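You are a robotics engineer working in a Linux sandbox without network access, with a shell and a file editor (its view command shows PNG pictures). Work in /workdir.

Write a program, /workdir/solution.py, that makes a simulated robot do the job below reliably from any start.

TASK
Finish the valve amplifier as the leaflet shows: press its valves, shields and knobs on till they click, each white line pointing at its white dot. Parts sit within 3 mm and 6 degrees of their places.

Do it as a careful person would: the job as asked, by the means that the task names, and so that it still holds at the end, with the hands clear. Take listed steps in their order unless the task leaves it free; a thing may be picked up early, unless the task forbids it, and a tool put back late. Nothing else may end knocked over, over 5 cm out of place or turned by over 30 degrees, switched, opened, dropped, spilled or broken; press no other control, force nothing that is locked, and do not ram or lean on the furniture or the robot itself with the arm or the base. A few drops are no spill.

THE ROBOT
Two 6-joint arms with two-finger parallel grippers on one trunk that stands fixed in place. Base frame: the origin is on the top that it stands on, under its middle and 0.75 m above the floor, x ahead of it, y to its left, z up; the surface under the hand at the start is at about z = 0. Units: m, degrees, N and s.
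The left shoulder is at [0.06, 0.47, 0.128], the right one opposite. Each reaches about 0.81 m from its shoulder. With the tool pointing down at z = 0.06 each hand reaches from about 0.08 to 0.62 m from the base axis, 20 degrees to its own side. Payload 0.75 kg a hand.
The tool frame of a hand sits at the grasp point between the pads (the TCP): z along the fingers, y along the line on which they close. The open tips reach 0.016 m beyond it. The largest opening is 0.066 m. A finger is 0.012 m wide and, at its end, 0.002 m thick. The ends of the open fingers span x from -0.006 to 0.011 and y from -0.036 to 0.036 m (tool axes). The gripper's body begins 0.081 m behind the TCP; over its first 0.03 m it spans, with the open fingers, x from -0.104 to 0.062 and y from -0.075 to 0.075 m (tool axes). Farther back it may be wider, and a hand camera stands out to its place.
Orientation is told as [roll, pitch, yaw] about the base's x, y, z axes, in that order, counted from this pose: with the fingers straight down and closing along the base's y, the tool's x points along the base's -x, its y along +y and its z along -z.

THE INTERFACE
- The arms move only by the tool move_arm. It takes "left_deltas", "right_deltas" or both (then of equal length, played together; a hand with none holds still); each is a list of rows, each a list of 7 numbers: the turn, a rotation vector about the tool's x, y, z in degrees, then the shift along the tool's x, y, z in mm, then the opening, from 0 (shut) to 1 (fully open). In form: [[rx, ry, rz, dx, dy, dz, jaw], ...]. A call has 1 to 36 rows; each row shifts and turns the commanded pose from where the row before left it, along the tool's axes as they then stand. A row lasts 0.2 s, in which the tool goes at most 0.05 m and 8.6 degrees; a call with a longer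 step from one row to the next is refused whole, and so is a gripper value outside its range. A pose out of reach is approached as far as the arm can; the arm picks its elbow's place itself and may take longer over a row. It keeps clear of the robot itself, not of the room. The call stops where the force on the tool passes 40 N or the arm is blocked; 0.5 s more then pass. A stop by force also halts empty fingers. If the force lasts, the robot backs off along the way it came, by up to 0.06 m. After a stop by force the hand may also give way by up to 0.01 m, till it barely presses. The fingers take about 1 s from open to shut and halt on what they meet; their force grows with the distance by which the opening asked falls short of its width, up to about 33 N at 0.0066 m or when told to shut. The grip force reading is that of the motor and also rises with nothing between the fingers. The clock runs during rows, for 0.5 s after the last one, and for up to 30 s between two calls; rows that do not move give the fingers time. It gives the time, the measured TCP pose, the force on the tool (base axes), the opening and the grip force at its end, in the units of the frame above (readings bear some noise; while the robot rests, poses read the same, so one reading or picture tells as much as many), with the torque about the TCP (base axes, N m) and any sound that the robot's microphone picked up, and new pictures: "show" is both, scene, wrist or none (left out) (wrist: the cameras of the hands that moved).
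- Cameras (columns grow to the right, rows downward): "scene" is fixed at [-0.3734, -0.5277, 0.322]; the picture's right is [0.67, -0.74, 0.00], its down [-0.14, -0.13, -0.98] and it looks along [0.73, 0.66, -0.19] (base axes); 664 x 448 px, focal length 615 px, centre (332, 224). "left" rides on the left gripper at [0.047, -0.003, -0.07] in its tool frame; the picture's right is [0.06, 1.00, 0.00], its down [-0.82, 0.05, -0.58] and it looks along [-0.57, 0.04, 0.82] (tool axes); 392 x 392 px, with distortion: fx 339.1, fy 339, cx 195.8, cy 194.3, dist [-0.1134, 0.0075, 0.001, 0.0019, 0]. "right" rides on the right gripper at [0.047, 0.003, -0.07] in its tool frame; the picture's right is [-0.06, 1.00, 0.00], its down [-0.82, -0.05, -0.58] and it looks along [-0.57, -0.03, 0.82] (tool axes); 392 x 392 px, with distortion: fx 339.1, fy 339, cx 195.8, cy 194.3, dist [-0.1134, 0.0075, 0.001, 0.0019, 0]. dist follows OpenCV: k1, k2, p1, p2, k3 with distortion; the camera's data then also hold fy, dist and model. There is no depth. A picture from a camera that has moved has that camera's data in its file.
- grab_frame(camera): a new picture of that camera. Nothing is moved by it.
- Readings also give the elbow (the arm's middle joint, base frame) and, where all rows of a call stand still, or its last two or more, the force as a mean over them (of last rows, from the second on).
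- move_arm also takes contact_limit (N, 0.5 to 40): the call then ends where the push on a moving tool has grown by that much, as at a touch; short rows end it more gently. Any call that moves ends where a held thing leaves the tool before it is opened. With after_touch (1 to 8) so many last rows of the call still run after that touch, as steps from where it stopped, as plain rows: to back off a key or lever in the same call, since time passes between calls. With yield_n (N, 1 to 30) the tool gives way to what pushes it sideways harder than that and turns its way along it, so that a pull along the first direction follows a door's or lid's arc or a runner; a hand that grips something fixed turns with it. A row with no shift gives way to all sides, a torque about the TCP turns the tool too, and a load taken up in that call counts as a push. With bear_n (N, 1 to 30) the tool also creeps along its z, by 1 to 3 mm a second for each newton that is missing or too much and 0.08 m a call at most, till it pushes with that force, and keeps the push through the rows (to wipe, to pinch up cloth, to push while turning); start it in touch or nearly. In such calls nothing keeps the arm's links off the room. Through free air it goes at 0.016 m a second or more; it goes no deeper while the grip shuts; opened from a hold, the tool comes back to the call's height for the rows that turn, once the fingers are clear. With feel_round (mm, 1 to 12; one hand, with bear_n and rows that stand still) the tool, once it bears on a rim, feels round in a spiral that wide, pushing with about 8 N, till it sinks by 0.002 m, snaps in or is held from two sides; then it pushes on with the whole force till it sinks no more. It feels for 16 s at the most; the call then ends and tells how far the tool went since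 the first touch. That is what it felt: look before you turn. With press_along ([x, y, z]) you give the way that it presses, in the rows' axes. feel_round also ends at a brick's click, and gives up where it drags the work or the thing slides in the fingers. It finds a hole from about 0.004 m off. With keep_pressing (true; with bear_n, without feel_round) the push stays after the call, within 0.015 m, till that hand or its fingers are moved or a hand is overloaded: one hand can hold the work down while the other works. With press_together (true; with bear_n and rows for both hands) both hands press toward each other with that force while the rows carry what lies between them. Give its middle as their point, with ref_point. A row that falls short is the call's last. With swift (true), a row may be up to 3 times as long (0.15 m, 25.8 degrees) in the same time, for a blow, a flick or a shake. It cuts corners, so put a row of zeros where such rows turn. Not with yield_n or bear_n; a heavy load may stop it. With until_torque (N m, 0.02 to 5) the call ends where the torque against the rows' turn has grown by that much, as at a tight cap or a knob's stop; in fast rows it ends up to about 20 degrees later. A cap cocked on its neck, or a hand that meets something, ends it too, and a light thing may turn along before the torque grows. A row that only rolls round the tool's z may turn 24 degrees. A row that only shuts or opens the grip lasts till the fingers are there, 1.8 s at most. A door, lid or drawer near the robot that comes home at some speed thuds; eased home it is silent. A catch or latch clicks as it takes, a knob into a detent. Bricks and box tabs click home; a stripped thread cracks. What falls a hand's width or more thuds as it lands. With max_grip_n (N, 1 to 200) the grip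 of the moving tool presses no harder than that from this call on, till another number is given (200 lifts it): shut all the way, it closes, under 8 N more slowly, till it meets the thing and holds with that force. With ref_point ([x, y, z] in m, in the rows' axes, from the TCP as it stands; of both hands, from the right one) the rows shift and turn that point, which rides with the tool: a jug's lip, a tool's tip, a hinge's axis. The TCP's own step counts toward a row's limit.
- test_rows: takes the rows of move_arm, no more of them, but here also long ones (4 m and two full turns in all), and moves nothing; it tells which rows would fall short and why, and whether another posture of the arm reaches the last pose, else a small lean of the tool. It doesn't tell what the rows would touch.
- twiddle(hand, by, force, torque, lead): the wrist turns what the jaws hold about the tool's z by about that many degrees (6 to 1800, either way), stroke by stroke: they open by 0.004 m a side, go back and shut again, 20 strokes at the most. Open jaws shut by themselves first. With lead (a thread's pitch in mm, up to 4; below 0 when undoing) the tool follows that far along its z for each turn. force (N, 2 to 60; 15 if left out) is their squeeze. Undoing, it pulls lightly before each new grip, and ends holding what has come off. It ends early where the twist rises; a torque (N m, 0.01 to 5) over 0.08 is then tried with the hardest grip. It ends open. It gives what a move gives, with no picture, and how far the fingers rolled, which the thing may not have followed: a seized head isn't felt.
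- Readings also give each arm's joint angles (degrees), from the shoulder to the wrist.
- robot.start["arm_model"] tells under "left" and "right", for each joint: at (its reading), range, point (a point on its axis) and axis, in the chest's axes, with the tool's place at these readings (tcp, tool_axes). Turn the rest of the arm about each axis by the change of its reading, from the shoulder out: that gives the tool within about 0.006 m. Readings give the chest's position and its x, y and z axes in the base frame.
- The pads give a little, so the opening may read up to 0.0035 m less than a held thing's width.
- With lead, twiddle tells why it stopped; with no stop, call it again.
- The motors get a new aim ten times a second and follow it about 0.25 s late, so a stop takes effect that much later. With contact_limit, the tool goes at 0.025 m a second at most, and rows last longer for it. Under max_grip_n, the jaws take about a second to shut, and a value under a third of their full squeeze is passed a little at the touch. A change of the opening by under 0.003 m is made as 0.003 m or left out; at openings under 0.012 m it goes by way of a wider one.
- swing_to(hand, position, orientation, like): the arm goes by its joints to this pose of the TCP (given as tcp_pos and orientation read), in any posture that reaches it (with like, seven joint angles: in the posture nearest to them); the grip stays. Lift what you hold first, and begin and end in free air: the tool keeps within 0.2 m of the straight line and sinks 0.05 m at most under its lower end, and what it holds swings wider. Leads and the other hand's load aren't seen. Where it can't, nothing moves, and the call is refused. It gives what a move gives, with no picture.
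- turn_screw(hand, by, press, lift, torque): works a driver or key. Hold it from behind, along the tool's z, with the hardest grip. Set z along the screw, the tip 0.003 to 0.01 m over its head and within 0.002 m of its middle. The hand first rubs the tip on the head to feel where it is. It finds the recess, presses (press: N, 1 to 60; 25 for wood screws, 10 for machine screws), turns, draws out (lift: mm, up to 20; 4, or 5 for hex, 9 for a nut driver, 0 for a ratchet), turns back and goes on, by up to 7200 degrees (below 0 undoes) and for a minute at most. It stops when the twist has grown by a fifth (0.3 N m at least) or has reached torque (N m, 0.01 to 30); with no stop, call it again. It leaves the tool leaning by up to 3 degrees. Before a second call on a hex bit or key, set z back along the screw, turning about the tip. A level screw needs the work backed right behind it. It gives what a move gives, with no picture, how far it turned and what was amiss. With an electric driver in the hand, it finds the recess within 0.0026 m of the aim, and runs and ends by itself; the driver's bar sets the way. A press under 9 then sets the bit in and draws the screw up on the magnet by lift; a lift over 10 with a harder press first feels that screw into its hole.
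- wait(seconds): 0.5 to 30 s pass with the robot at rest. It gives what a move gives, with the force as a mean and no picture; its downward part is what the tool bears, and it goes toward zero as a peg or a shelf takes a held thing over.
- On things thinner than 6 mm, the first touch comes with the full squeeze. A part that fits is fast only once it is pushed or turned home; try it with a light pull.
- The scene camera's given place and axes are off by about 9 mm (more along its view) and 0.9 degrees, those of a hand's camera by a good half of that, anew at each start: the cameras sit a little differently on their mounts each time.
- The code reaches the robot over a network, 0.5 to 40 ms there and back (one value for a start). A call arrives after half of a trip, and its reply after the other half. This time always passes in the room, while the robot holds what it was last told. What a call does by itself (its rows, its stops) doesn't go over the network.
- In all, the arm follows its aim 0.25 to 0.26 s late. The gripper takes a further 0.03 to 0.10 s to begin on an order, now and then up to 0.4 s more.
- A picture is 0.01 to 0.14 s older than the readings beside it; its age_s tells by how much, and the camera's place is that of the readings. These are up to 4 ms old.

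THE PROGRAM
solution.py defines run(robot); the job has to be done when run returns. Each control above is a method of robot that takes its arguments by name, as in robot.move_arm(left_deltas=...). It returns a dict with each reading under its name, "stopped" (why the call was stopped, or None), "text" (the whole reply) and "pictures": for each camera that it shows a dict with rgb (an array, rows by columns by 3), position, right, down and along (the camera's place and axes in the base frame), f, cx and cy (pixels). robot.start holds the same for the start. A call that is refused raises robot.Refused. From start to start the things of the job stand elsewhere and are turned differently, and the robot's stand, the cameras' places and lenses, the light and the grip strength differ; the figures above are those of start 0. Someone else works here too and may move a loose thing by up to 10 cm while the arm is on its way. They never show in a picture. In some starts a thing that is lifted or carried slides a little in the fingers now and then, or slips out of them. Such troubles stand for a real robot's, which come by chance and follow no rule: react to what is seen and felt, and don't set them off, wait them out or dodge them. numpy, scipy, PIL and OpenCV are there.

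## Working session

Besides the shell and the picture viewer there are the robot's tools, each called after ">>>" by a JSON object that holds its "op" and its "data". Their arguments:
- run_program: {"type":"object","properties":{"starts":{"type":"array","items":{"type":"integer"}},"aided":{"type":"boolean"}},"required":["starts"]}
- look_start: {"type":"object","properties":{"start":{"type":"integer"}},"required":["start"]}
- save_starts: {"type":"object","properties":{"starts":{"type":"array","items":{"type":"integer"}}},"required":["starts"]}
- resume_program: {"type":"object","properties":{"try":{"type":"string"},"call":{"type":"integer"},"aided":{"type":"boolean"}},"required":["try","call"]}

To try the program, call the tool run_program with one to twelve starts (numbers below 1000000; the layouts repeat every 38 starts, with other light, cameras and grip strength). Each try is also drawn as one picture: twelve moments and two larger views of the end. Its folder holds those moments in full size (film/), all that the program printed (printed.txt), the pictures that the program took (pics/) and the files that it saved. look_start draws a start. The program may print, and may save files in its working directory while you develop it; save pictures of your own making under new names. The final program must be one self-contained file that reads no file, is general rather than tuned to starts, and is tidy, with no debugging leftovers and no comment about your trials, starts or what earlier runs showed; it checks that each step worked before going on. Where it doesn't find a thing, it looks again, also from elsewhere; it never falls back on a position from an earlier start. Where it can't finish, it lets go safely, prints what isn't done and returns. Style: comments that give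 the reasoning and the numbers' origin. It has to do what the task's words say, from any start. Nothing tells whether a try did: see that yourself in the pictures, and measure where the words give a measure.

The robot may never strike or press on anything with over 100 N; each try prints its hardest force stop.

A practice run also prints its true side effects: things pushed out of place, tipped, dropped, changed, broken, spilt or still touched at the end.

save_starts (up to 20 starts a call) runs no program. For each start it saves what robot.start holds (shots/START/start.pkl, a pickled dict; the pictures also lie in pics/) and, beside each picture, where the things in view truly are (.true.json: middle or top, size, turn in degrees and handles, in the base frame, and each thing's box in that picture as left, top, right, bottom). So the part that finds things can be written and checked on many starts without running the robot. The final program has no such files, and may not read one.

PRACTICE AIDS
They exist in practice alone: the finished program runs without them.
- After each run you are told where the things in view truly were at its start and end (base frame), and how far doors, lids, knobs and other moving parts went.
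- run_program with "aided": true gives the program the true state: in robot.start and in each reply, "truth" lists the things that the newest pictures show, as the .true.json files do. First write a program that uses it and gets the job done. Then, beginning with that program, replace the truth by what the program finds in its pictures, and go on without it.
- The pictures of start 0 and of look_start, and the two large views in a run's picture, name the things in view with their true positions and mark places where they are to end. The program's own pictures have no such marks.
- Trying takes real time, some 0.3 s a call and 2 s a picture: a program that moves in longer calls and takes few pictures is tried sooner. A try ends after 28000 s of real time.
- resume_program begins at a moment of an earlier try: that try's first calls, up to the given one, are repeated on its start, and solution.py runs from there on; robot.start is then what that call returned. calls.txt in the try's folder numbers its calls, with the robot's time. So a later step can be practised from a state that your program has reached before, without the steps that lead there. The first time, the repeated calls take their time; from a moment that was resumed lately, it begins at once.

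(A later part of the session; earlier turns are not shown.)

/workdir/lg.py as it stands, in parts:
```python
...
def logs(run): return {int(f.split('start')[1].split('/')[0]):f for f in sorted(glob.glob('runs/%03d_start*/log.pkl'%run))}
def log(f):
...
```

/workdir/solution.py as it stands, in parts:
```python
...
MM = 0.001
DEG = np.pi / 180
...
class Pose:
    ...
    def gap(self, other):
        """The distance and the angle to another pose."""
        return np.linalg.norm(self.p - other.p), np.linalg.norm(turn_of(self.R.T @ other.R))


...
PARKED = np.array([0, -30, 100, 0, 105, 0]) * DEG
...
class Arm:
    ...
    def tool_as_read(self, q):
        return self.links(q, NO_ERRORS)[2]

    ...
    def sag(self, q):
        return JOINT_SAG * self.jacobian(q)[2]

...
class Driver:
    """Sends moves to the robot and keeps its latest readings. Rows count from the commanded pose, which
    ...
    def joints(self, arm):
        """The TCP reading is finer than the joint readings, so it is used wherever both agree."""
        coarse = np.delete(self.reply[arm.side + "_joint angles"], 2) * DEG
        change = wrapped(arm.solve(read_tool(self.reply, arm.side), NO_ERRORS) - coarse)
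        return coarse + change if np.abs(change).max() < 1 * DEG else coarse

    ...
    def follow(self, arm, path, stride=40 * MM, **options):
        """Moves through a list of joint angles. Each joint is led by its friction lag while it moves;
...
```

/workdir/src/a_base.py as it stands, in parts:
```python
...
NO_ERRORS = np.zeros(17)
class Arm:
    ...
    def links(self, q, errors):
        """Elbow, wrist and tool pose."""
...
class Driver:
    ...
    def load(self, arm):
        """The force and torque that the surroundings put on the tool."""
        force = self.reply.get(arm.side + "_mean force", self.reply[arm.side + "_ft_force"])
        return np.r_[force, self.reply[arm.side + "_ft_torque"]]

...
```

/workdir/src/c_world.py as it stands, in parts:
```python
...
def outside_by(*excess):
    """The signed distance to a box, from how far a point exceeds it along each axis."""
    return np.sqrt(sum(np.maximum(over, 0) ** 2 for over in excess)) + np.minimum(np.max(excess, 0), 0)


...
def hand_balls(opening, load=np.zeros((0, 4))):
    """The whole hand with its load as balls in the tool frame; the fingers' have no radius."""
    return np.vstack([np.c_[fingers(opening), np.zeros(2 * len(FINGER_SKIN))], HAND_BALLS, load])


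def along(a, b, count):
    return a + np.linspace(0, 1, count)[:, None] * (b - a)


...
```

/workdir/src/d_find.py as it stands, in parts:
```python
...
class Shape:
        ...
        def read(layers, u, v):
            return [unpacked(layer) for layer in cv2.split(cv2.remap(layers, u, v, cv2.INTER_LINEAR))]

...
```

```bash
cd /workdir; cat x_dev.py x_common.py ed.py lg.py t21.py
```

```text
import sys,pickle,time,traceback,resource
np.set_printoptions(precision=2,suppress=True,linewidth=200)
NAMES={'short valve':'short valve','tall valve':'tall valve','shield':'valve shield','knob':'pointer knob'}
class Dev(Job):
    def __init__(s,robot):
        super().__init__(robot);s.V=[];s.L=[];s.T={};s.G=None;s.tag='cal';s.t0=time.process_time();s.truth=[];s.acc=[];s.nset=0
        look=s.driver.look
        def mylook(arm):
            v=look(arm);v.n=len(s.V);s.truth=s.driver.reply.get('truth',[])
            for t in s.truth:
                if t['name']=='valve amplifier': s.T['amp']=t
            s.V.append(dict(side=v.arm.side,q=v.q,width=v.width,tag=s.tag,t=s.driver.reply['clock'],truth=[t for t in s.truth if t['name'] in NAMES.values() or 'board' in t['name'] or t['name']=='valve amplifier'],part=s.part and s.part.kind.name,held=s.part and (s.held.R,s.held.p),
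                 parts=[(p.kind.name,p.pose.R,p.pose.p) for p in s.scene.parts],
                 pic=dict(jpg=cv2.imencode('.jpg',v.rgb,[1,97,cv2.IMWRITE_JPEG_SAMPLING_FACTOR,cv2.IMWRITE_JPEG_SAMPLING_FACTOR_444])[1],f=v.focal[0],fy=v.focal[1],cx=v.centre[0],cy=v.centre[1],dist=v.dist)))
            return v
        s.driver.look=mylook;s.M=[];follow=s.driver.follow;s.f=open('log.txt','w')
        def myfollow(arm,path,**o):
            q0=s.driver.joints(arm);t0=s.driver.reply['clock'];ok=follow(arm,path,**o)
            s.M.append(dict(side=arm.side,q0=q0,path=np.array(path),trim=arm.trim.copy(),q1=s.driver.joints(arm),ok=ok,t0=t0,t1=s.driver.reply['clock'],who=sys._getframe(1).f_code.co_name,who2=sys._getframe(2).f_code.co_name,F=s.driver.load(arm),held=s.part is not None,w=s.driver.width(arm)))
            if not ok: s.P('  STOP',s.M[-1]['who'],s.M[-1]['who2'],s.driver.reply['stopped'],s.driver.reply['text'][:150].replace('\n',' '),(s.driver.joints(arm)/DEG).round())
            return ok
        s.driver.follow=myfollow;send=s.driver.send
        def mysend(*a,**o):
            r=send(*a,**o);h=s.driver.reply.get('heard')
            if h and str(h)!='snap' and 'snap' not in str(h): s.P('  HEARD',h)
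            return r
        s.driver.send=mysend
    def P(s,*a): print('%4.0f %3d'%(s.driver.reply['clock'],len(s.V)),*a,flush=True,file=s.f)
    def cmp(s,kind,pose,line=True):
        T=[t for t in s.truth if t['name']==NAMES[kind.name]]
        if not T or s.G is None: return ''
        t=min(T,key=lambda t:np.linalg.norm(s.G@np.array(t['centre'])-pose.p));o='e%.1f,%.1f,%.1f t%.0f/%d'%(*((pose.p-s.G@np.array(t['centre']))/MM),np.arccos(pose.R[2,2].clip(-1,1))/DEG,t['tilt'])
        if line and t['tilt']<15 and kind is not SHIELD: o+=' y%.1f'%(wrapped(yaw_of(pose)-yaw_of(s.G)-(t['yaw']-(135 if kind is KNOB else 90))*DEG)/DEG)
        return o
    def hl(s,tag):
        s.tag=tag;v=s.driver.look(s.arm);return '[%s w%.1f %s]'%(tag,v.width/MM,s.cmp(s.part.kind,v.tool@s.held))
    def calibrate_arms(s):
        super().calibrate_arms();t=s.T.get('amp');s.P('cal',s.scene.amp.p,'cpu %.0f'%(time.process_time()-s.t0))
        if t: s.G=s.scene.amp@flat_pose(*t['centre'][:2],t['yaw']*DEG).inv()
    def survey(s):
        s.tag='survey';super().survey();sc=s.scene;s.P('survey',[int(bool(x)) for x in(sc.leaflet,sc.valve_board,sc.knob_board)],' '.join('%s%.0f:%.2f'%(p.kind.name[:3],np.arccos(p.pose.R[2,2].clip(-1,1))/DEG,p.quality) for p in sc.parts if not p.fitted),'MISSING' if sc.missing() else '','cpu %.0f'%(time.process_time()-s.t0))
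    def search(s,*a):
        s.tag='search';s.P('search');super().search(*a);s.P('searched',[k.name for k in s.scene.missing()])
    def examine(s,part):
        tag=s.tag;s.tag='examine';n=len(s.V);r=super().examine(part);s.tag=tag
        s.P('examine',part.kind.name,(part.pose.p/MM).round(),'n',len(s.V)-n,'q%.2f f%.0f'%(part.quality,getattr(part,'margin',0)),'l%.2f'%part.line[1] if getattr(part,'line',None) else '',s.cmp(part.kind,part.pose),'' if r else 'GONE');return r
    def press(s):
        r=super().press();s.acc.append(s.hl('pressed'));return r
    def withdraw(s,*a):
        if s.part: s.acc.append(s.hl('closed'))
        super().withdraw(*a)
        if s.part: s.acc.append(s.hl('lifted'))
    def take(s,part,grip):
        s.tag='pre';s.acc=[]
        try: super().take(part,grip)
        finally: s.P('  ',' '.join(s.acc))
    def lower(s,*a):
        if s.tag!='line': s.acc.append(s.hl('hover'))
        super().lower(*a)
    def straighten(s,*a):
        s.tag='line';super().straighten(*a)
    def release(s,*a):
        if s.tag!='pressed': s.acc.append(s.hl('down'))
        super().release(*a)
    def put(s,place,opening):
        part=s.part;s.acc=[];s.tag='put'
        try: super().put(place,opening)
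        finally: s.P('  ',' '.join(s.acc));s.acc=[]
        s.tag='after';s.driver.look(s.arm);s.P('  put',s.cmp(part.kind,part.pose,place.final),'FITTED' if part.fitted else '')
    def note(s,w,*a):
        if w=='plan':
            p=a[0];g=p.grip
            s.P('plan',p.part.kind.name,'NONE' if g is None else '%s c%.1f r%.1f h%.0f b%.0f p%.0f roll%.0f g%.1f > %s %s'%(p.arm.side,p.cost,p.room/MM,(g[0]+p.part.kind.length/2)/MM,g[1]/MM,g[2]/DEG,g[3]/DEG,g[4]/MM,'GOAL' if p.place.final else 'UP' if p.place.pose.R[2,2]>.9 else 'LIE',(p.place.pose.p/MM).round()),'cpu %.0f'%(time.process_time()-s.t0))
        elif w=='pre': s.acc.append('pre%.2f'%a[0])
        elif w=='low': s.acc.append('%.0f:%.1f'%(a[0]/MM,a[1]/MM))
        elif w=='press': s.acc.append('F%d:%.0f'%(a[0],s.driver.load(s.arm)[2]))
        elif w=='line': s.acc.append('[L%.1f c%.2f %s]'%(a[1]/DEG,a[2],s.cmp(s.part.kind,a[0].tool@s.held)))
        else:
            s.P(w,*a);s.nset+=1
            if s.nset>7: raise RuntimeError('too many setbacks')
    def dump(s):
        sc=s.scene;f=lambda p:p and (p.R,p.p)
        pickle.dump(dict(arms={a.side:dict(a.__dict__,command=None,nominal_mount=f(a.nominal_mount)) for a in s.arms},amp=f(sc.amp),G=f(s.G),V=s.V,M=s.M,flats=[f(p) for p in(sc.valve_board,sc.knob_board,sc.leaflet)]),open('log.pkl','wb'))
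def run(robot):
    j=Dev(robot)
    try: j.work()
    except Exception: j.P(traceback.format_exc()[-700:])
    j.dump();print('END fitted',sum(p.fitted for p in j.scene.parts),'cpu %.0f'%(time.process_time()-j.t0),'MB',resource.getrusage(0).ru_maxrss//1024)

import pickle,time
np.set_printoptions(precision=4,suppress=True,linewidth=200)
HP=np.array([[0,.036,.016],[0,-.036,.016],[.06,0,-.07],[-.104,.03,-.095],[-.104,-.03,-.095],[.03,.075,-.081],[.03,-.075,-.081],[-.03,.075,-.081],[-.03,-.075,-.081],[0,0,-.2]])
def high(arm,q0,q,zmin=0.135):
    if q0 is q: zmin+=0.012
    for t in np.linspace(0.1,1,10 if q0 is not q else 1):
        P=arm.tool(q0+(q-q0)*t)@HP
        if P[:,2].min()<zmin or (P[:,0]-np.maximum(P[:,2],0)*0.45).max()>0.40 or np.hypot(P[:,0],P[:,1]).min()<0.13: return False
    return True
def gohigh(d,arm,q,z=0.135):
    if high(arm,d.joints(arm),q,z): return d.follow(arm,[q])
    for k in range(300):
        rng=np.random.default_rng(k);m=(d.joints(arm)+q)/2+rng.normal(size=6)*0.25
        if arm.reach(arm.tool(m)) is not None and high(arm,d.joints(arm),m,z) and high(arm,m,q,z): return d.follow(arm,[m,q])
    print('no path');return False
def do_cal(d,n=9,verbose=False):
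    for arm in d.arms.values(): d.follow(arm,[PARKED])
    amp=None;S=[];rng=np.random.default_rng(0)
    for arm in d.arms.values():
        s=1 if arm.side=='left' else -1
        if amp is None:
            q=arm.reach(aimed(arm,np.array([0.27,0.14,0.38]),np.array([0.31,0.05,0.05]),np.pi/2));gohigh(d,arm,q)
            v=d.look(arm);amp=search_amp(v);print('amp',amp and amp.p)
            amp=flat_pose(*amp.p[:2],np.arctan2(amp.R[1,0],amp.R[0,0]))
        C=[]
        while len(C)<150:
            tgt=amp@np.array([0,-0.03,DECK]);el=rng.uniform(0,38)*DEG
            eye=tgt+rng.uniform(.17,.3)*(np.sin(el)*heading(rng.uniform(0,6.28))+np.cos(el)*UP)
            q=arm.reach(aimed(arm,eye,tgt,rng.uniform(0,6.28)),2*DEG)
            if q is not None and abs(q[3])<1.9 and q[2]>30*DEG and high(arm,q,q): C.append(q)
        C=np.array(C);Wt=np.array([2,2,1.5,1,1.3,0.6]);ch=[int(np.argmin(np.abs(C[:,3])+np.abs(C[:,5])))]
        while len(ch)<n: ch.append(int(np.argmax(np.min(np.linalg.norm((C[:,None]-C[ch][None])*Wt,axis=2),1))))
        while ch:
            k=min(ch,key=lambda i:np.abs(C[i]-d.joints(arm)).max());ch.remove(k)
            if not gohigh(d,arm,C[k]): print('fail');continue
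            v=d.look(arm);a,pl,px=track_amp(v,amp,20*MM)
            if len(pl)<12:
                a=search_amp(v)
                if a is not None: a,pl,px=track_amp(v,a,3*MM)
            if verbose: print(arm.side,len(pl),(C[k]-v.q)/DEG)
            if len(pl)>=12: S.append((v,v.camera.inv()@a));amp,m=calibrate(list(d.arms.values()),amp,S)
        gohigh(d,arm,PARKED)
    print('cal',len(S),np.median(m)/MM,m.max()/MM,amp.p,np.arctan2(amp.R[1,0],amp.R[0,0])/DEG)
    for arm in d.arms.values(): print(arm.side,(arm.errors[:6]/DEG).round(1),(arm.errors[6:9]/MM).round(1),(arm.errors[9:14]/DEG).round(1),(arm.errors[14:]/MM).round(1))
    return amp,S
def vdump(v): return dict(side=v.arm.side,q=v.q,width=v.width,pic=dict(rgb=v.rgb.astype(np.uint8),f=v.focal[0],fy=v.focal[1],cx=v.centre[0],cy=v.centre[1],dist=v.dist))
def adump(d): return {s:dict(a.__dict__,command=None,nominal_mount=(a.nominal_mount.R,a.nominal_mount.p)) for s,a in d.arms.items()}

def aload(D):
    out={}
    for k,v in D.items():
        a=Arm.__new__(Arm);a.__dict__.update(v);a.nominal_mount=Pose(*v['nominal_mount']);out[k]=a
    return out
def vload(arms,v): return View(arms[v['side']],v['q'],v['pic'],v['width'])
def use_cal(d,f):
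    D=pickle.load(open(f,'rb'))
    for s,a in D['arms'].items(): d.arms[s].errors=a['errors']
    return Pose(*D['amp'])
def down(p,h): return Pose(axes_from(-UP,heading(h)),p)
def line(d,arm,T,**o):
    A=d.tool(arm);n=int(A.gap(T)[0]/0.02)+1
    return d.follow(arm,[arm.solve(A.toward(T,k/n),arm.errors) for k in range(1,n+1)],**o)
def st(d,arm,tag,T=None):
    r=d.reply;s=arm.side;t=d.tool(arm)
    print(tag,'p',(t.p/MM).round(1),'err',None if T is None else ((t.p-T.p)/MM).round(1),'F',r[s+'_ft_force'],'w',r[s+'_width'],'g',r[s+'_grip_force'],'stop',r['stopped'])
def say(d): print('   TEXT',[l for l in d.reply['text'].split('\n') if not l.startswith(('left_','right_','chest','clock','pictures'))],[k for k in d.reply if not k.startswith(('left_','right_','chest','clock','pictures','text','stopped','truth'))])
def tru(d,name):
    for t in d.reply.get('truth',[]):
        if name in t['name']: print('   T',t['name'],t['centre'],t['yaw'],t['tilt'])
def push(d,arm,forces,q=None):
    d.heard='';o=[]
    for F in forces:
        q=d.joints(arm)
        d.play(arm,[q+arm.sag(q)+arm.trim+arm.wind_up(q,np.array([0,0,-F,0,0,0]))]*5);o.append('%d:%.0fN %.1f'%(F,d.load(arm)[2],d.tool(arm).p[2]/MM))
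        if d.heard: break
    q=d.joints(arm);d.play(arm,[q+arm.sag(q)+arm.trim]*4);print('push',o,d.heard,d.load(arm)[:3])
def near(d,arm,name,p):
    d.look(arm);t=min([t for t in d.reply['truth'] if name in t['name']],key=lambda t:np.linalg.norm(t['centre']-p),default=None);return t and (t['centre'],t['yaw'],t['tilt'])
def tilted(p,a,phi,flip=1):
    z=-UP*np.cos(phi)+heading(a)*np.sin(phi);return Pose(axes_from(z,-flip*heading(a)),p)
def resumed(robot,f):
    D=pickle.load(open('/workdir/runs/'+f+'/log.pkl','rb'));d=Driver.__new__(Driver);d.robot=robot;d.reply=robot.start;d.heard='';d.arms=aload(D['arms'])
    for a in d.arms.values(): d.guess_command(a,np.zeros(6));a.opening=d.width(a)
    m=min(D['M'],key=lambda m:abs(m['t1']-d.reply['clock']));arm=d.arms[m['side']]
    if abs(m['t1']-d.reply['clock'])<.3: arm.trim=m['trim'];q=m['path'][-1];arm.command=arm.tool_as_read(q+arm.sag(q)+arm.trim)
    if m['held']: arm.opening=0
    return d,arm,D
def sub(f,a,b,n=1):
    f='/workdir/src/'+[x for x in __import__('os').listdir('/workdir/src') if x.startswith(f)][0] if len(f)==1 else f
    s=open(f).read();assert s.count(a)>=1,(f,a);assert n==0 or s.count(a)==1,('many',f,a);open(f,'w').write(s.replace(a,b))
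def cut(f,a,b,new):
    f='/workdir/src/'+[x for x in __import__('os').listdir('/workdir/src') if x.startswith(f)][0] if len(f)==1 else f
    s=open(f).read();i=s.index(a);j=s.index(b,i+1) if b else len(s);open(f,'w').write(s[:i]+new+s[j:])
exec(open('dat.py').read())
KN={k.name:k for k in SH.values()}
def logs(run): return {int(f.split('start')[1].split('/')[0]):f for f in sorted(glob.glob('runs/%03d_start*/log.pkl'%run))}
def log(f):
    D=pickle.load(open(f,'rb'));arms=aload(D['arms']);sc=Scene(arms.values());P=lambda x:x and Pose(*x)
    sc.amp=P(D['amp']);sc.valve_board,sc.knob_board,sc.leaflet=map(P,D['flats']);sc.clutter=[];G=P(D['G']);V=[]
    for n,d in enumerate(D['V']):
        v=View(arms[d['side']],d['q'],dict(d['pic'],rgb=cv2.imdecode(d['pic']['jpg'],1)),d['width']);v.n=n+1;v.tag=d['tag'];v.kind=KN.get(d['part']);v.held=P(d['held']);v.truth=d['truth'];v.G=G
        v.parts=[]
        for k,R,p in d['parts']: q=Part(KN[k],p,R[:,2]);q.pose=Pose(R,p);v.parts.append(q)
        V.append(v)
    return arms,sc,V
def draw(v,kind,pose,sc=1):
    im=cv2.resize(np.clip(255*(v.rgb/255)**.7,0,255).astype(np.uint8),None,fx=sc,fy=sc,interpolation=cv2.INTER_CUBIC);eye=unit(v.camera.p-pose.p);F=kind.frames(pose.R[None,:,2],eye[None])[0]
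    k=int(round(np.arcsin(np.clip(F[:,2]@eye,-1,1))/(5*DEG)))+18;uv=(v.project(kind.lines.mean(1)@F.T+pose.p)+.5)*sc-.5
    for w,l in zip(kind.weights[k],uv):
        if w: cv2.circle(im,tuple((l*16).astype(int)),20,(0,255,0),-1,cv2.LINE_AA,4)
    if kind is not SHIELD:
        for l in (v.project(pose@kind.line[::2])+.5)*sc-.5: cv2.circle(im,tuple((l*16).astype(int)),20,(0,120,255),-1,cv2.LINE_AA,4)
    cv2.putText(im,str(v.n),(4,14),0,.5,(255,255,0),1);return im
def tr(v,kind,pose):
    T=[t for t in v.truth if SH[t['name']] is kind]
    if not T: return None
    t=min(T,key=lambda t:np.linalg.norm(v.G@np.array(t['centre'])-pose.p));return v.G@np.array(t['centre']),t['tilt'],yaw_of(v.G)+(t['yaw']-(135 if kind is KNOB else 90))*DEG
import sys
exec(open('lg.py').read())
f=logs(int(sys.argv[1]))[int(sys.argv[2])];arms,sc,V=log(f);ims=[]
for n in map(int,sys.argv[3:]):
    v=V[n-1];im=np.clip(255*(v.rgb/255)**.8,0,255).astype(np.uint8);cv2.putText(im,'%d %s'%(n,v.tag),(4,14),0,.5,(255,255,0),1);ims.append(im)
save(ims,cols=4)
```

```bash
cd /workdir; cat > e19.py <<'EOF'

def run(robot):
    d=Driver(robot)
    rng=np.random.default_rng(0)
    for arm in d.arms.values():
        d.follow(arm,[PARKED])
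    for arm in d.arms.values():
        s=arm.side;R=[]
        for k in range(5):
            q=d.joints(arm);aim=q+arm.sag(q)
            P=arm.tool_as_read(aim)
            o=Rotation.from_matrix(P.R@np.diag([-1.,1,-1])).as_euler('xyz',degrees=True)
            t0=d.reply['clock']
            try:
                d.reply=robot.swing_to(hand=s,position=P.p.tolist(),orientation=o.tolist(),like=list(d.reply[s+'_joint angles']))
            except robot.Refused as e:
                print('refused',e);continue
            if k==0: print(d.reply['text'][:300])
            print(s,'dt %.1f'%(d.reply['clock']-t0),'moved',((d.joints(arm)-q)/DEG).round(2),'cmd gap',np.array(arm.command.gap(P))/[MM,DEG])
            arm.command=P;R=[]
            for j in range(8):
                g=PARKED+rng.uniform(-1,1,6)*[.4,.25,.25,.6,.25,1]
                d.follow(arm,[g]);R.append((d.joints(arm)-g)/DEG)
            print('   mean',np.mean(R,0).round(2),'sd',np.std(R,0).round(2))
EOF
cat src/*.py x_common.py e19.py > solution.py; cat runs/027_start0/log.txt | cut -c1-260 | head -50
```

```text
 183  19 cal [0.27 0.06 0.  ] cpu 10
 323  51 survey [1, 1, 1] tal0:0.26 sho0:0.28 tal90:0.13 sho91:0.16 shi91:0.23 shi90:0.19 kno2:0.32 kno2:0.29 kno2:0.22  cpu 56
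 373  55 examine short valve [267. 241.  44.] n 4 q0.25 f394 l0.66 e-0.4,-0.2,-0.6 t0/0 y0.4 
 373  55 plan short valve left c0.0 r5.9 h37 b6 p-0 roll180 g5.9 > GOAL [273. 132.  86.] cpu 59
 397  58    pre0.27 [closed w27.8 e-0.3,-0.2,-0.6 t0/0 y0.4] [lifted w27.8 e-1.0,0.6,-0.3 t0/0 y-0.5]
 425  62    [L0.0 c0.94 e-0.4,0.7,0.2 t0/0 y0.1] 8:5.8 2:1.1 [L1.2 c0.89 e-0.5,0.7,-0.2 t0/0 y0.0] [L0.2 c0.89 e-0.5,0.7,-0.2 t0/0 y1.6] F16:16 F21:22 F26:25 [pressed w27.8 e-0.4,-0.2,-0.7 t0/0 y1.9]
 426  63   put e-0.4,0.0,0.0 t0/0 y1.0 FITTED
 451  67 examine short valve [184. 323.  15.] n 4 q0.21 f586  e-0.9,-0.5,0.1 t90/92 
 451  67 plan short valve left c6.1 r4.7 h39 b7 p40 roll270 g7.2 > UP [341. 298.  45.] cpu 64
 483  72 examine short valve [184. 323.  15.] n 4 q0.20 f552  e-1.0,-0.8,-0.0 t89/92 
 494  72   STOP slide sink None clock: 493.9 left_tcp_pos: [0.1888, 0.3296, 0.0597] left_orientation: [3.6, -50.0, -104.4] left_ft_force: [1.2, -0.8, 4.2] left_ft_torque: [-0.13, 0.1 [  -4.  -15.  159.   55.   65. -145.]
 495  72   STOP slide sink None clock: 494.7 left_tcp_pos: [0.1887, 0.3296, 0.0596] left_orientation: [3.5, -50.0, -104.3] left_ft_force: [0.8, 0.3, 4.1] left_ft_torque: [-0.12, 0.13 [  -4.  -15.  159.   55.   65. -145.]
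 495  72    pre0.00
 495  72 SETBACK the fingers met something beside a short valve
 500  72   STOP go view_of None clock: 500.3 left_tcp_pos: [0.1977, 0.3678, 0.0572] left_orientation: [-15.7, -26.3, -89.7] left_ft_force: [0.3, 0.4, 3.1] left_ft_torque: [-0.1, 0.21 [   5.  -17.  149.   30.   66. -105.]
 521  76 examine short valve [184. 323.  15.] n 4 q0.20 f585  e-1.0,-0.7,0.3 t90/92 
 521  76 plan short valve left c6.2 r4.3 h36 b6 p41 roll270 g7.2 > UP [341. 298.  45.] cpu 71
 554  81 examine short valve [184. 323.  15.] n 4 q0.20 f659  e-1.0,-0.3,0.1 t89/92 
 563  81   STOP slide sink None clock: 563.0 left_tcp_pos: [0.1877, 0.3251, 0.056] left_orientation: [2.6, -50.0, -102.9] left_ft_force: [1.3, 1.2, 2.6] left_ft_torque: [-0.12, 0.11, [  -2.  -14.  160.   57.   64. -145.]
 564  81   STOP slide sink None clock: 563.7 left_tcp_pos: [0.1874, 0.325, 0.0556] left_orientation: [2.5, -50.0, -102.8] left_ft_force: [1.8, 0.9, 2.7] left_ft_torque: [-0.16, 0.11, [  -2.  -14.  160.   57.   63. -145.]
 564  81    pre0.00
 564  81 SETBACK the fingers met something beside a short valve
 570  81   STOP go view_of None clock: 569.5 left_tcp_pos: [0.2119, 0.3948, 0.0703] left_orientation: [-1.8, -27.4, -102.9] left_ft_force: [0.3, 0.4, 3.8] left_ft_torque: [-0.13, 0.1 [  -4.  -23.  150.   28.   66. -122.]
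 570  81   STOP go view_of None clock: 570.2 left_tcp_pos: [0.2116, 0.3949, 0.0701] left_orientation: [-1.8, -27.4, -102.9] left_ft_force: [2.2, 1.0, 3.3] left_ft_torque: [-0.12, 0.1 [  -4.  -23.  150.   28.   66. -122.]
 589  85 examine short valve [184. 323.  15.] n 4 q0.22 f696  e-0.9,-0.9,0.2 t90/92 
 589  85 plan short valve left c6.1 r4.6 h54 b7 p39 roll270 g5.2 > UP [267. 241.  45.] cpu 78
 622  90 examine short valve [184. 323.  15.] n 4 q0.21 f629  e-1.0,-0.5,0.3 t89/92 
 634  90   STOP slide sink None clock: 633.7 left_tcp_pos: [0.1947, 0.3457, 0.0768] left_orientation: [2.9, -50.4, -102.1] left_ft_force: [1.7, 2.1, 4.1] left_ft_torque: [-0.08, 0.18 [ -10.  -18.  157.   51.   71. -142.]
 634  90   STOP slide sink None clock: 634.5 left_tcp_pos: [0.1934, 0.3454, 0.0757] left_orientation: [2.8, -50.4, -102.1] left_ft_force: [0.5, 1.0, 4.0] left_ft_torque: [-0.17, 0.16 [ -10.  -18.  158.   51.   71. -142.]
 634  90    pre0.00
 634  90 SETBACK the fingers met something beside a short valve
 658  94 examine short valve [184. 323.  15.] n 4 q0.20 f605  e-1.0,-0.5,0.3 t90/92 
 658  94 plan short valve left c6.2 r4.8 h41 b7 p41 roll270 g6.5 > UP [341. 298.  45.] cpu 85
 689  99 examine short valve [184. 323.  15.] n 4 q0.21 f582  e-1.3,-0.6,-0.0 t91/92 
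 700  99   STOP slide sink None clock: 700.2 left_tcp_pos: [0.1897, 0.3288, 0.0566] left_orientation: [3.2, -50.4, -103.9] left_ft_force: [2.3, 0.7, 1.7] left_ft_torque: [-0.2, 0.14, [  -4.  -13.  159.   56.   65. -146.]
 701  99   STOP slide sink None clock: 701.0 left_tcp_pos: [0.1893, 0.3288, 0.0564] left_orientation: [3.0, -50.4, -103.8] left_ft_force: [2.7, 1.3, -0.2] left_ft_torque: [-0.19, 0.1 [  -4.  -13.  159.   56.   65. -146.]
 701  99    pre0.00
 701  99 SETBACK the fingers met something beside a short valve
 725 103 examine short valve [184. 323.  15.] n 4 q0.23 f655  e-1.2,-0.7,0.2 t90/92 
 725 103 plan short valve left c6.2 r4.6 h36 b7 p42 roll270 g6.3 > UP [271. 303.  45.] cpu 92
 741 104   STOP slide sink None clock: 741.4 left_tcp_pos: [0.1927, 0.3276, 0.0519] left_orientation: [4.2, -48.0, -103.3] left_ft_force: [-1.1, 1.7, 3.3] left_ft_torque: [-0.11, 0.1 [  -2.  -14.  160.   57.   61. -144.]
 742 104   STOP slide sink None clock: 742.2 left_tcp_pos: [0.1928, 0.3273, 0.0517] left_orientation: [4.4, -48.1, -103.6] left_ft_force: [0.7, -0.6, 2.9] left_ft_torque: [-0.06, 0.0 [  -2.  -14.  160.   57.   61. -145.]
 742 104    pre0.11
 742 104 SETBACK the fingers met something beside a short valve
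 747 104   STOP go view_of None clock: 747.4 left_tcp_pos: [0.2042, 0.3693, 0.0544] left_orientation: [-7.8, -22.7, -100.7] left_ft_force: [5.9, -1.2, 0.3] left_ft_torque: [0.03, 0.1 [   9.  -19.  149.   26.   61. -108.]
 748 104   STOP go view_of None clock: 748.2 left_tcp_pos: [0.2043, 0.3695, 0.0545] left_orientation: [-7.7, -22.7, -100.6] left_ft_force: [6.5, -1.2, -0.9] left_ft_torque: [0.02, 0. [   9.  -19.  149.   26.   61. -108.]
 767 108 examine short valve [184. 323.  15.] n 4 q0.23 f727  e-1.1,-0.8,0.2 t91/92 
 767 108 plan short valve left c6.2 r4.6 h44 b7 p40 roll270 g7.9 > UP [271. 303.  45.] cpu 98
 802 113 examine short valve [184. 323.  15.] n 4 q0.20 f598  e-1.0,-0.5,0.1 t90/92 
 813 113   STOP slide sink None clock: 813.0 left_tcp_pos: [0.1974, 0.335, 0.062] left_orientation: [6.7, -50.1, -104.4] left_ft_force: [0.8, 0.9, 4.3] left_ft_torque: [-0.13, 0.14,  [  -7.  -15.  160.   56.   65. -147.]
```

>>> {"op": "run_program", "data": {"starts": [4]}}

```text
start 4: the program ran to its end; ended at 268 s after 92 calls; force stops 0; side effects: none; picture: runs/032_start4/film.png
truly, at the start (base frame, m): valve amplifier middle [0.306, 0.058, 0.051], turned -19.0 degrees; short valve middle [0.26, 0.296, 0.045], turned -90.0 degrees; short valve middle [0.26, 0.234, 0.045], turned -90.0 degrees; tall valve middle [0.33, 0.296, 0.058], turned -90.0 degrees; tall valve middle [0.33, 0.234, 0.058], turned -90.0 degrees; valve shield middle [0.361, -0.161, 0.046], turned -94.0 degrees; valve shield middle [0.356, -0.229, 0.046], turned -94.0 degrees; pointer knob middle [0.237, -0.163, 0.017], turned 163.0 degrees; pointer knob middle [0.297, -0.191, 0.017], turned -94.0 degrees; pointer knob middle [0.205, -0.204, 0.011], turned 89.0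 degrees; knob board middle [0.309, -0.192, 0.004], turned -94.0 degrees; valve board middle [0.295, 0.265, 0.012], turned -90.0 degrees; amplifier leaflet middle [0.595, 0.032, 0.133], turned -85.0 degrees; red plug middle [0.262, -0.291, 0.007], turned 90.0 degrees; red patch lead middle [0.392, -0.312, 0.003]; red plug middle [0.262, -0.333, 0.007], turned 90.0 degrees
truly, at the end (base frame, m): valve amplifier middle [0.306, 0.058, 0.051], turned -19.0 degrees; short valve middle [0.26, 0.296, 0.045], turned -90.0 degrees; short valve middle [0.26, 0.234, 0.045], turned -90.0 degrees; tall valve middle [0.33, 0.296, 0.058], turned -90.0 degrees; tall valve middle [0.33, 0.234, 0.058], turned -90.0 degrees; valve shield middle [0.361, -0.161, 0.046], turned -94.0 degrees; valve shield middle [0.356, -0.229, 0.046], turned -94.0 degrees; pointer knob middle [0.237, -0.163, 0.017], turned 163.0 degrees; pointer knob middle [0.297, -0.191, 0.017], turned -94.0 degrees; pointer knob middle [0.205, -0.204, 0.011], turned 89.0 degrees; synthesizer speed knob middle [0.358, -0.552, 0.064], turned to 135.0 degrees (shut 0.0, open 270.0); synthesizer decay knob middle [0.358, -0.608, 0.064], turned to 135.0 degrees (shut 0.0, open 270.0); synthesizer tune knob middle [0.358, -0.496, 0.064], turned to 135.0 degrees (shut 0.0, open 270.0); patch synthesizer middle [0.302, -0.58, 0.029], turned -90.0 degrees; synthesizer level knob middle [0.358, -0.664, 0.064], turned to 135.0 degrees (shut 0.0, open 270.0); green plug middle [0.262, -0.416, 0.007], turned 90.0 degrees
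truly, parts that move: synthesizer tune knob turns from 0 (shut) to 270 (open) degrees: 135 at the start, 135 to 135 on the way, 135 at the end; synthesizer speed knob turns from 0 (shut) to 270 (open) degrees: 135 at the start, 135 to 135 on the way, 135 at the end; synthesizer decay knob turns from 0 (shut) to 270 (open) degrees: 135 at the start, 135 to 135 on the way, 135 at the end; synthesizer level knob turns from 0 (shut) to 270 (open) degrees: 135 at the start, 135 to 135 on the way, 135 at the end
clock: 7.0
left_tcp_pos: [0.2608, 0.4717, 0.3181]
left_orientation: [0.0, -5.3, -0.3]
left_ft_force: [1.1, 0.4, 0.9]
left_ft_torque: [-0.02, 0.03, -0.01]
left_width: 0.0659
left_grip_force: 0.1
left_joint angles: [-0.6, -30.4, 0.0, 100.9, 0.1, 104.2, -0.9]
left_elbow: [-0.04, 0.4689, 0.417]
right_tc
left dt 0.7 moved [0. 0. 0. 0. 0. 0.] cmd gap [3.4171 0.4274]
   mean [ 0.02 -0.23  0.2   0.04  0.03  0.09] sd [0.24 0.26 0.25 0.15 0.13 0.31]
left dt 0.8 moved [ 0.05 -0.01  0.   -0.04 -0.1  -0.  ] cmd gap [2.4621 0.368 ]
   mean [ 0.04  0.13 -0.06  0.03  0.11  0.05] sd [0.41 0.25 0.33 0.23 0.18 0.32]
left dt 0.7 moved [-0.01  0.02 -0.04  0.    0.02  0.  ] cmd gap [1.997  0.5317]
   mean [-0.06 -0.13  0.15  0.04 -0.04  0.02] sd [0.29 0.25 0.3  0.16 0.22 0.28]
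left dt 0.7 moved [-0.03  0.03  0.01 -0.   -0.03 -0.03] cmd gap [1.4113 0.2409]
   mean [ 0.22 -0.12  0.08 -0.13 -0.06  0.14] sd [0.48 0.34 0.24 0.25 0.17 0.41]
left dt 0.7 moved [ 0.01 -0.01 -0.01 -0.01 -0.08  0.  ] cmd gap [2.5899 0.1175]
   mean [ 0.17 -0.15  0.26 -0.05 -0.11  0.14] sd [0.2  0.39 0.2  0.13 0.18 0.27]
clock: 146.4
left_tcp_pos: [0.2873, 0.4733, 0.3698]
left_orientation: [-21.3, 8.3, 65.5]
left_ft_force: [3.0, -0.3, 1.5]
left_ft_torque: [0.04, 0.09, 0.01]
left_width: 0.0659
left_grip_force: 0.0
left_joint angles: [-18.5, -27.8, 0.0, 91.6, 21.0, 104.6, 55.9]
left_elbow: [-0.0229, 0.4419, 0.421]
rig
right dt 0.7 moved [0. 0. 0. 0. 0. 0.] cmd gap [1.3962 0.2501]
   mean [-0.06  0.06 -0.08  0.06  0.1  -0.02] sd [0.23 0.24 0.19 0.13 0.23 0.18]
right dt 0.7 moved [0. 0. 0. 0. 0. 0.] cmd gap [0.6608 0.3818]
   mean [ 0.06 -0.28  0.14 -0.07  0.03  0.  ] sd [0.22 0.3  0.09 0.11 0.24 0.23]
right dt 0.8 moved [-0.24  0.03 -0.03  0.14 -0.02 -0.26] cmd gap [2.9681 0.6097]
   mean [-0.06  0.02 -0.03  0.04 -0.1   0.02] sd [0.17 0.37 0.18 0.16 0.22 0.17]
right dt 0.8 moved [ 0.13 -0.01  0.03 -0.11  0.12  0.14] cmd gap [1.2614 0.7085]
   mean [-0.19 -0.04  0.02  0.04 -0.07 -0.05] sd [0.36 0.38 0.27 0.21 0.2  0.31]
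right dt 0.7 moved [-0.02 -0.01 -0.01 -0.02 -0.08 -0.04] cmd gap [2.4931 0.0878]
   mean [-0.04 -0.07  0.05 -0.    0.1  -0.1 ] sd [0.21 0.27 0.2  0.1  0.18 0.26]
```

```bash
cd /workdir; cat e18.py; ls -t runs | head; ls runs/031* ; head -c 2500 runs/031*/printed.txt
```

```text
def run(robot):
    np.set_printoptions(precision=0,suppress=True,linewidth=200)
    d=Driver(robot);rng=np.random.default_rng(0);out=[];seen=set()
    for arm in d.arms.values(): d.follow(arm,[PARKED])
    for side in SIDES:
      arm=d.arms[side];n=0
      while n<(450 if side=='left' else 150):
        q=rng.uniform([-30,-60,115,-120,14,-169],[74,30,172,120,122,169])*DEG;t=arm.tool_as_read(q)
        if not(0.01<t.p[2]<0.2 and t.R[2,2]<-0.35 and t.p[0]>0.08 and abs(t.p[1])<0.5): continue
        n+=1;s=arm.command.inv()@t
        try: r=robot.test_rows(**{side+'_deltas':[list(np.r_[turn_of(s.R)/DEG,s.p/MM,1])]})
        except Exception as e: print('X',e);continue
        out.append((side,q,r['text']));k=''.join(c for c in r['text'] if c.isalpha())
        if k not in seen and len(seen)<8: seen.add(k);print(q/DEG,r['text'][:330])
    pickle.dump(out,open('probe.pkl','wb'))
032_start4
031_start4
030_start0
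029_start4
028_start4
027_start4
027_start1
027_start10
027_start3
027_start25
calls.txt
film
film.png
pics
printed.txt
solution.py
open [276.3  64.6 126.7] [ 20.8  15.2 -96.6] [-3.4 -9.7 -3. ] w49.9 '' [([0.282, 0.065, 0.089], 0)]
[  2.2   0.9 -15.  105.    0. ] [ 64.8  39.5  47.9   8.6  79.9 -42.6]
on [276.9  63.7 144.9] [ -6.6  25.6 -96.5] [ 6.1 13.1  6. ] w23.0 '' [([0.282, 0.065, 0.089], 0)]
want [276.6  63.  143.2]
6 [277.4  61.3 144.8] [ -6.9  25.  -96.6] [2.5 5.3 7. ] w23.0 '' [([0.282, 0.064, 0.089], 2)]
10 [277.3  61.3 144.5] [ -6.8  24.8 -96.6] [ 5.3  9.9 13.4] w23.0 '' [([0.282, 0.064, 0.089], 2)]
14 [277.5  59.9 143.8] [ -7.1  24.  -96.8] [-0.3 -1.8 12.1] w23.0 '' [([0.282, 0.063, 0.089], 3)]
18 [277.6  60.1 143.7] [ -7.1  24.  -96.8] [-2.  -6.6 14.4] w23.0 '' [([0.282, 0.063, 0.089], 3)]
22 [276.6  63.2 143.3] [ -7.1  23.6 -96.9] [-3.  -8.1 18. ] w23.0 'snap' [([0.282, 0.065, 0.088], 0)]
26 [276.6  63.2 143.3] [ -7.1  23.6 -96.9] [ 4.1  6.6 29.4] w23.0 '' [([0.282, 0.065, 0.088], 0)]
30 [276.6  63.2 143.2] [ -7.1  23.6 -96.9] [ 2.2  3.7 31. ] w23.0 '' [([0.282, 0.065, 0.088], 0)]
STOP stopped in row 3 (right hand): the force on the tool passed its limit at 41 N (the readings are from after the stop); the commanded pose is now the measured one [ 6.5 11.8 38.6  0.2 -0.   0. ] meas [280.1  67.6 143.1] guess [261.6  42.2  84.4]
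  still [280.2  67.3 143.4] [-3.5 -6.9 -2.2  0.2 -0.   0. ] guess [286.9  73.2 163.9] 
  still [280.3  67.4 143.5] [-2.8 -6.2 -2.2  0.2 -0.   0. ] guess [284.6  73.4 163.6] ["right joints allow a turn about the tool's z of", 'chest position', 'chest axes', 'stops so far', 'truth', 'pictures']
end [276.7  62.8 144.3] [ -6.9  23.7 -96.9] [-2.9 -5.2 -2.1] w23.0 '' [([0.282, 0.065, 0.088], 0)]
0 [275.   60.8 144. ] [ -7.8  22.9 -97. ] [ 6.  11.2  6.7] w23.4 '' [([0.282, 0.065, 0.088], 0)]
```

```bash
cd /workdir; find . -name 'probe.pkl'; ls runs | tail -20; cat t22.py | head -30; cat t23.py | head -30
```

```text
./runs/030_start0/probe.pkl
024_start37
024_start4
025_start0
025_start11
025_start26
025_start3
025_start31
025_start9
026_start10
027_start0
027_start1
027_start10
027_start25
027_start3
027_start4
028_start4
029_start4
030_start0
031_start4
032_start4
exec(open('lg.py').read())
import re
np.set_printoptions(precision=2,suppress=True,linewidth=200)
P=pickle.load(open('runs/030_start0/probe.pkl','rb'));arms=log(logs(27)[0])[0];rows=[]
for side,q,t in P:
    k='ok' if 'every row' in t else 'body' if "meet the robot" in t else 'other';a=arms[side];e,w,T=a.links(q,NO_ERRORS)
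    if k=='other' or 'another posture' in t: continue
    H=T@HAND_BALLS[:,:3];sh=a.shoulder
    trunk=(np.hypot(H[:,0],H[:,1])-HAND_BALLS[:,3]).min();base=(np.hypot(H[:,0]-sh[0],H[:,1]-sh[1])-HAND_BALLS[:,3]).min()
    up=along(sh,e,12);own=(np.linalg.norm(H[:,None]-up,axis=-1).min(1)-HAND_BALLS[:,3]).min()
    rows.append((k=='ok',trunk/MM,base/MM,own/MM,np.hypot(*e[:2])/MM,*(q/DEG),arm_room(Scene(arms.values()).robot,a,q,hand_balls(.05))/MM))
R=np.array(rows);np.set_printoptions(precision=0)
print(len(R),R[:,0].sum());B=R[R[:,0]==0];print(B[np.argsort(-B[:,3])][:22]);print('ok min own');G=R[R[:,0]==1];print(G[np.argsort(G[:,3])][:8])
for lo in range(0,120,10): m=(R[:,3]>=lo)&(R[:,3]<lo+10);print(lo,m.sum(),R[m,0].sum(),end=' | ')
exec(open('lg.py').read())
np.set_printoptions(precision=2,suppress=True,linewidth=200)
for s,f in logs(27).items():
    if s in(0,): continue
    D=pickle.load(open(f,'rb'));arms=aload(D['arms']);M=D['M']
    for side in SIDES:
        a=arms[side];L=[m for m in M if m['side']==side and m['ok'] and m['t1']<(715 if s==4 else 1e9) and (m['who']=='go' or m['who2'] in('withdraw','put'))]
        E=np.array([m['q1']-m['path'][-1]-m['trim'] for m in L])/DEG;S=np.array([a.sag(m['path'][-1]) for m in L])/DEG;W=np.array([np.clip(3*(m['path'][-1]-(m['path'][-2] if len(m['path'])>1 else m['q0']))/JOINT_LAG,-1,1) for m in L]);o=''
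        for j in (1,2,4):
            X=np.c_[W[:,j],S[:,j],np.ones(len(L))];c=np.linalg.lstsq(X,E[:,j],rcond=None)[0];o+=' j%d dir%.2f sag%.2f c%.2f sd%.2f>%.2f |'%(j+1,*c,np.sqrt((E[:,j]**2).mean()),(E[:,j]-X@c).std())
        print(s,side[0],len(L),o)
```

```bash
cd /workdir; export OMP_NUM_THREADS=1 OPENBLAS_NUM_THREADS=1; python3 t22.py; python3 - <<'EOF'
import pickle,collections,re
P=pickle.load(open('runs/030_start0/probe.pkl','rb'))
c=collections.Counter(re.sub(r'[-\d.]+','#',t)[:420] for _,_,t in P)
for k,n in c.most_common(8): print(n,k,'\n')
EOF
```

```text
527 433.0
[[   0.  215.  165.  135.  383.   52.   19.  129.    8.   95.  -97.   14.]
 [   0.  331.  121.  122.  457.   28.   -1.  142.   19.   77.   16.   15.]
 [   0.  434.  143.  115.  496.    9.   20.  136.   -5.   89.  147.   -4.]
 [   0.  352.  121.  114.  459.   22.    6.  139.   19.   91.   22.   12.]
 [   0.  409.   98.  107.  473.    3.  -24.  160.   -0.   26.  -76.   -4.]
 [   0.  314.  101.  103.  467.   21.   -5.  152.   38.   58. -102.  -16.]
 [   0.  286.   66.  101.  398.   71.    5.  160.  -54.   62.   22.  -14.]
 [   0.  301.   91.  100.  475.   29.  -12.  154.   56.   79.   66.   21.]
 [   0.  360.   85.  100.  501.   21.  -27.  163.   22.   34.  -40.   -6.]
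 [   0.  275.   94.   99.  510.   59.  -20.  157.    6.   42.   38.   -5.]
 [   0.  285.   97.   99.  492.   58.  -15.  156.  -43.   51.  -40.   18.]
 [   0.  377.   99.   99.  461.   36.   -6.  146.  -10.   67.  103.   -3.]
 [   0.  361.   93.   99.  497.   44.  -18.  164.  -60.   34.   51.  -12.]
 [   0.  221.  136.   98.  374.   69.   12.  135.  -13.   91.  167.   14.]
 [   0.  361.   80.   97.  503.    4.   17.  163.   80.   66.   20.  -51.]
 [   0.  371.   95.   95.  472.   19.   -9.  147.   10.   75.  -28.    4.]
 [   0.  305.   50.   86.  383.   66.   10.  162.  -62.   68.  -45.  -38.]
 [   0.  465.   67.   85.  416.  -27.  -36.  164.   49.   43.   17.   13.]
 [   0.  237.   95.   85.  449.   68.   -6.  141.  -17.  112.  -89.   12.]
 [   0.  319.   78.   84.  411.   52.    7.  156.  -52.   70.  -52.  -24.]
 [   0.  373.   89.   84.  470.   17.   -6.  144.   13.  101.  -34.  -17.]
 [   0.  453.   62.   82.  454.  -14.  -24.  143.   -1.  103.   -1.  -21.]]
ok min own
[[   1.  382.   18.   32.  504.    3.  -54.  156.   22.   62.  132.  -26.]
 [   1.  371.   33.   45.  567.   20.  -58.  159.    5.   64.  -10.  -24.]
 [   1.  396.   47.   49.  447.  -13.  -34.  154.   49.   88.   90.  -22.]
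 [   1.  348.   51.   51.  480.   18.  -16.  155.   38.   47.  149.  -15.]
 [   1.  368.   20.   52.  654.   60.  -55.  153.  -17.   78.  118.   -9.]
 [   1.  370.   32.   54.  443.  -14.  -59.  159.   40.   85.  -18.  -13.]
 [   1.  458.   58.   59.  490.  -25.   -6.  151.   55.   80.  103.  -10.]
 [   1.  312.   42.   60.  565.   60.  -32.  149.  -33.  104. -104.    0.]]
0 4 0.0 | 10 2 0.0 | 20 11 0.0 | 30 8 1.0 | 40 9 2.0 | 50 17 5.0 | 60 15 3.0 | 70 26 15.0 | 80 23 15.0 | 90 32 24.0 | 100 27 23.0 | 110 23 21.0 | 433 every row is in reach 

51 left hand would fall short: row # (row #: joint # at its end (# is at the shoulder); short by # m and # degrees; another posture of the arm reaches the last pose) 

38 left hand would fall short: row # (row #: the arm would meet the robot's body; short by # m and # degrees; no clear posture reaches the last pose from here) 

33 left hand would fall short: row # (row #: the arm would meet the robot's body; short by # m and # degrees; no clear posture reaches the last pose from here; it does with the tool turned by [#, #, #] degrees about the base axes) 

14 right hand would fall short: row # (row #: the arm would meet the robot's body; short by # m and # degrees; no clear posture reaches the last pose from here) 

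12 right hand would fall short: row # (row #: joint # at its end (# is at the shoulder); short by # m and # degrees; another posture of the arm reaches the last pose) 

9 right hand would fall short: row # (row #: the arm would meet the robot's body; short by # m and # degrees; no clear posture reaches the last pose from here; it does with the tool turned by [#, #, #] degrees about the base axes) 

3 left hand would fall short: row # (row #: joint # at its end (# is at the shoulder); short by # m and # degrees; no clear posture reaches the last pose from here; it does with the tool turned by [#, #, #] degrees about the base axes) 
```

```bash
cd /workdir; export OMP_NUM_THREADS=1 OPENBLAS_NUM_THREADS=1; cat > t25.py <<'EOF'
exec(open('lg.py').read())
np.set_printoptions(precision=0,suppress=True,linewidth=200)
P=pickle.load(open('runs/030_start0/probe.pkl','rb'));arms=log(logs(27)[0])[0];H=[];Y=[];Q=[];OWN=[]
B=hand_balls(.066)
for side,q,t in P:
    k='ok' if 'every row' in t else 'body' if "meet the robot" in t else 'other';a=arms[side];e,w,T=a.links(q,NO_ERRORS)
    if k=='other' or 'another posture' in t: continue
    h=(T@B[:,:3]-a.shoulder*[1,1,0])*[1,np.sign(a.shoulder[1]),1];H.append(h/MM);Y.append(k=='ok');Q.append(q/DEG)
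    up=along(a.shoulder,e,12);OWN.append(np.linalg.norm((T@B[:,:3])[:,None]-up,axis=-1).min(1)/MM)
H=np.array(H);Y=np.array(Y);r=B[:,3]/MM;OWN=np.array(OWN);Q=np.array(Q)
def dist(p):
    x,y,z=np.moveaxis(H,-1,0)
    d1=outside_by(x-p[0],np.abs(y)-p[1],z-p[2]);d2=outside_by(np.hypot(x,y)-p[3],z-p[4]);d3=OWN-p[5]
    return np.array([(d-r).min(1) for d in (d1,d2,d3)])
def loss(p):
    d=dist(p).min(0);return np.log1p(np.exp(np.where(Y,-d,d)/4)).sum()
from scipy.optimize import minimize
for p0 in ([100,100,40,70,160,45],[130,130,80,90,160,60],[150,100,20,100,130,50]):
    p=minimize(loss,p0,method='Nelder-Mead',options=dict(maxfev=700)).x;D=dist(p);d=D.min(0)
    print(p,loss(p),'bad with room',np.sort(d[~Y])[::-1][:8],'ok without',np.sort(d[Y])[:8],np.bincount(D.argmin(0)[~Y]))
EOF
python3 t25.py
```

```text
[151. 101. -32. 112.  77.  41.] 32.570775929652214 bad with room [15. 12.  4.  1.  1.  1. -0. -1.] ok without [-11.  -9.  -8.  -2.  -1.  -0.   0.   1.] [ 0 75 19]
[103.  86.  75.  59. 117.  33.] 36.892612258187654 bad with room [23.  9.  6.  3.  0.  0.  0. -0.] ok without [-15.  -9.  -7.  -2.  -2.  -1.  -0.  -0.] [59 31  4]
[120. 131.  29.  76. 116.  29.] 75.02992275504097 bad with room [16. 15. 15. 10. 10.  9.  9.  9.] ok without [-21. -18. -17. -17.  -6.  -4.  -4.  -4.] [26 64  4]
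```

```bash
cd /workdir; cat e17.py; cat runs/029_start4/printed.txt | cut -c1-200 | head -40; grep -h "heard" -r runs/027_start1/calls.txt | head -5; head -c 600 runs/027_start1/calls.txt
```

```text
def run(robot):
    np.set_printoptions(precision=1,suppress=True,linewidth=200)
    d,arm,D=resumed(robot,'027_start4')
    def rep(tag):
        d.look(arm);t=d.tool(arm);print(tag,t.p/MM,(t.R[:,2]*100),d.load(arm)[:3],'w%.1f'%(d.width(arm)/MM),repr(d.heard),[(t['centre'],t['tilt']) for t in d.reply['truth'] if 'shield' in t['name'] and t['centre'][1]>0]);d.heard=''
    def lean(F,q):
        ok=d.play(arm,[q+arm.sag(q)+arm.trim+arm.wind_up(q,np.r_[-UP*F,0,0,0])]*4)
        if not ok:
            m=read_tool(d.reply,arm.side);print('STOP',d.reply['stopped'],d.load(arm),'meas',m.p/MM,'guess',arm.command.p/MM)
            for k in range(2):
                d.send(arm,np.zeros((8,6)));d.guess_command(arm,d.load(arm));print('  still',read_tool(d.reply,arm.side).p/MM,d.load(arm),'guess',arm.command.p/MM,list(d.reply)[-6:] if k else '')
        return ok
    t0=d.tool(arm);lean(0,d.joints(arm));d.set_opening(arm,.05);rep('open')
    c=np.r_[(Pose(*D['amp'])@np.r_[SOCKETS[1],0])[:2],.088+.0012]
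    d.follow(arm,[arm.solve(t0.shifted(UP*h)) for h in (.015,.03,.045)]);d.set_opening(arm,.023)
    g=np.array([(.038,.016,p*DEG,r,0) for p in(0,-15,15,-30,30) for r in ROLLS]);T=Pose(np.eye(3),c)@grip_poses(g);k=reach_cost(arm,T,.025).argmin();T=T[k];print(g[k]/DEG,arm.solve(T)/DEG)
    d.follow(arm,[arm.solve(T.shifted(UP*.03))]);d.settle(arm,T.shifted(UP*.006));d.follow(arm,[arm.solve(T)]);rep('on');print('want',T.p/MM)
    aim=T.p.copy()
    for F in (6,10,14,18,22,26,30,36,44,52):
        here=d.tool(arm).p;aim=np.r_[aim[:2]-.6*(here-T.p)[:2],here[2]]
        if not lean(F,arm.solve(Pose(T.R,aim))): break
        rep(F)
    rep('end');lean(0,d.joints(arm));rep('0')
start [276.1  64.9 124.9] [ 20.8  15.5 -96.6] [-1.  -2.4 -1.9] w35.8 g32.0  [([0.282, 0.065, 0.089], 0)]
[[ 53.6 -18.6   2.3]
 [-18.6  17.    4.4]
 [  2.3   4.4  18.7]]
16 [275.3  64.2 124.1] [ 20.6  15.1 -96.7] [ 3.3  9.3 17.8] w35.8 g31.7  [([0.281, 0.064, 0.089], 1)]
21 [273.8  62.7 123. ] [ 20.2  14.3 -96.9] [ 2.   3.9 18.9] w36.2 g32.2  [([0.28, 0.063, 0.089], 3)]
26 [271.1  61.1 113.4] [ 18.8  11.9 -97.5] [ 4.  10.7 19.1] w36.2 g31.6  [([0.28, 0.063, 0.089], 3)]
30 [269.9  59.7 108.9] [ 18.   10.7 -97.8] [ 0.2 -2.1 20.6] w35.8 g32.1 pop [([0.281, 0.063, 0.089], 3)]
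1 3.0 s move_arm
2 6.3 s move_arm
3 9.9 s move_arm
4 10.7 s move_arm
5 13.3 s move_arm
6 14.0 s move_arm
7 22.0 s move_arm
8 27.5 s move_arm
9 28.3 s move_arm
10 36.4 s move_arm
11 44.1 s move_arm
12 46.5 s move_arm
13 47.2 s move_arm
14 55.3 s move_arm
15 63.0 s move_arm
16 64.8 s move_arm
17 65.5 s move_arm
18 73.5 s move_arm
19 75.9 s move_arm
20 76.6 s move_arm
21 81.9 s move_arm
22 82.6 s move_arm
23 85.2 s move_arm
24 86.0 s move_arm
25 89.3 s move_arm
26 90.0 s move_arm
27 98.0 s move_arm
28 98.7 s move_arm
29 104.2 s move_arm
30 110.8 s move_arm
31 111.5 s move_arm
32 121.3 s move_arm
```

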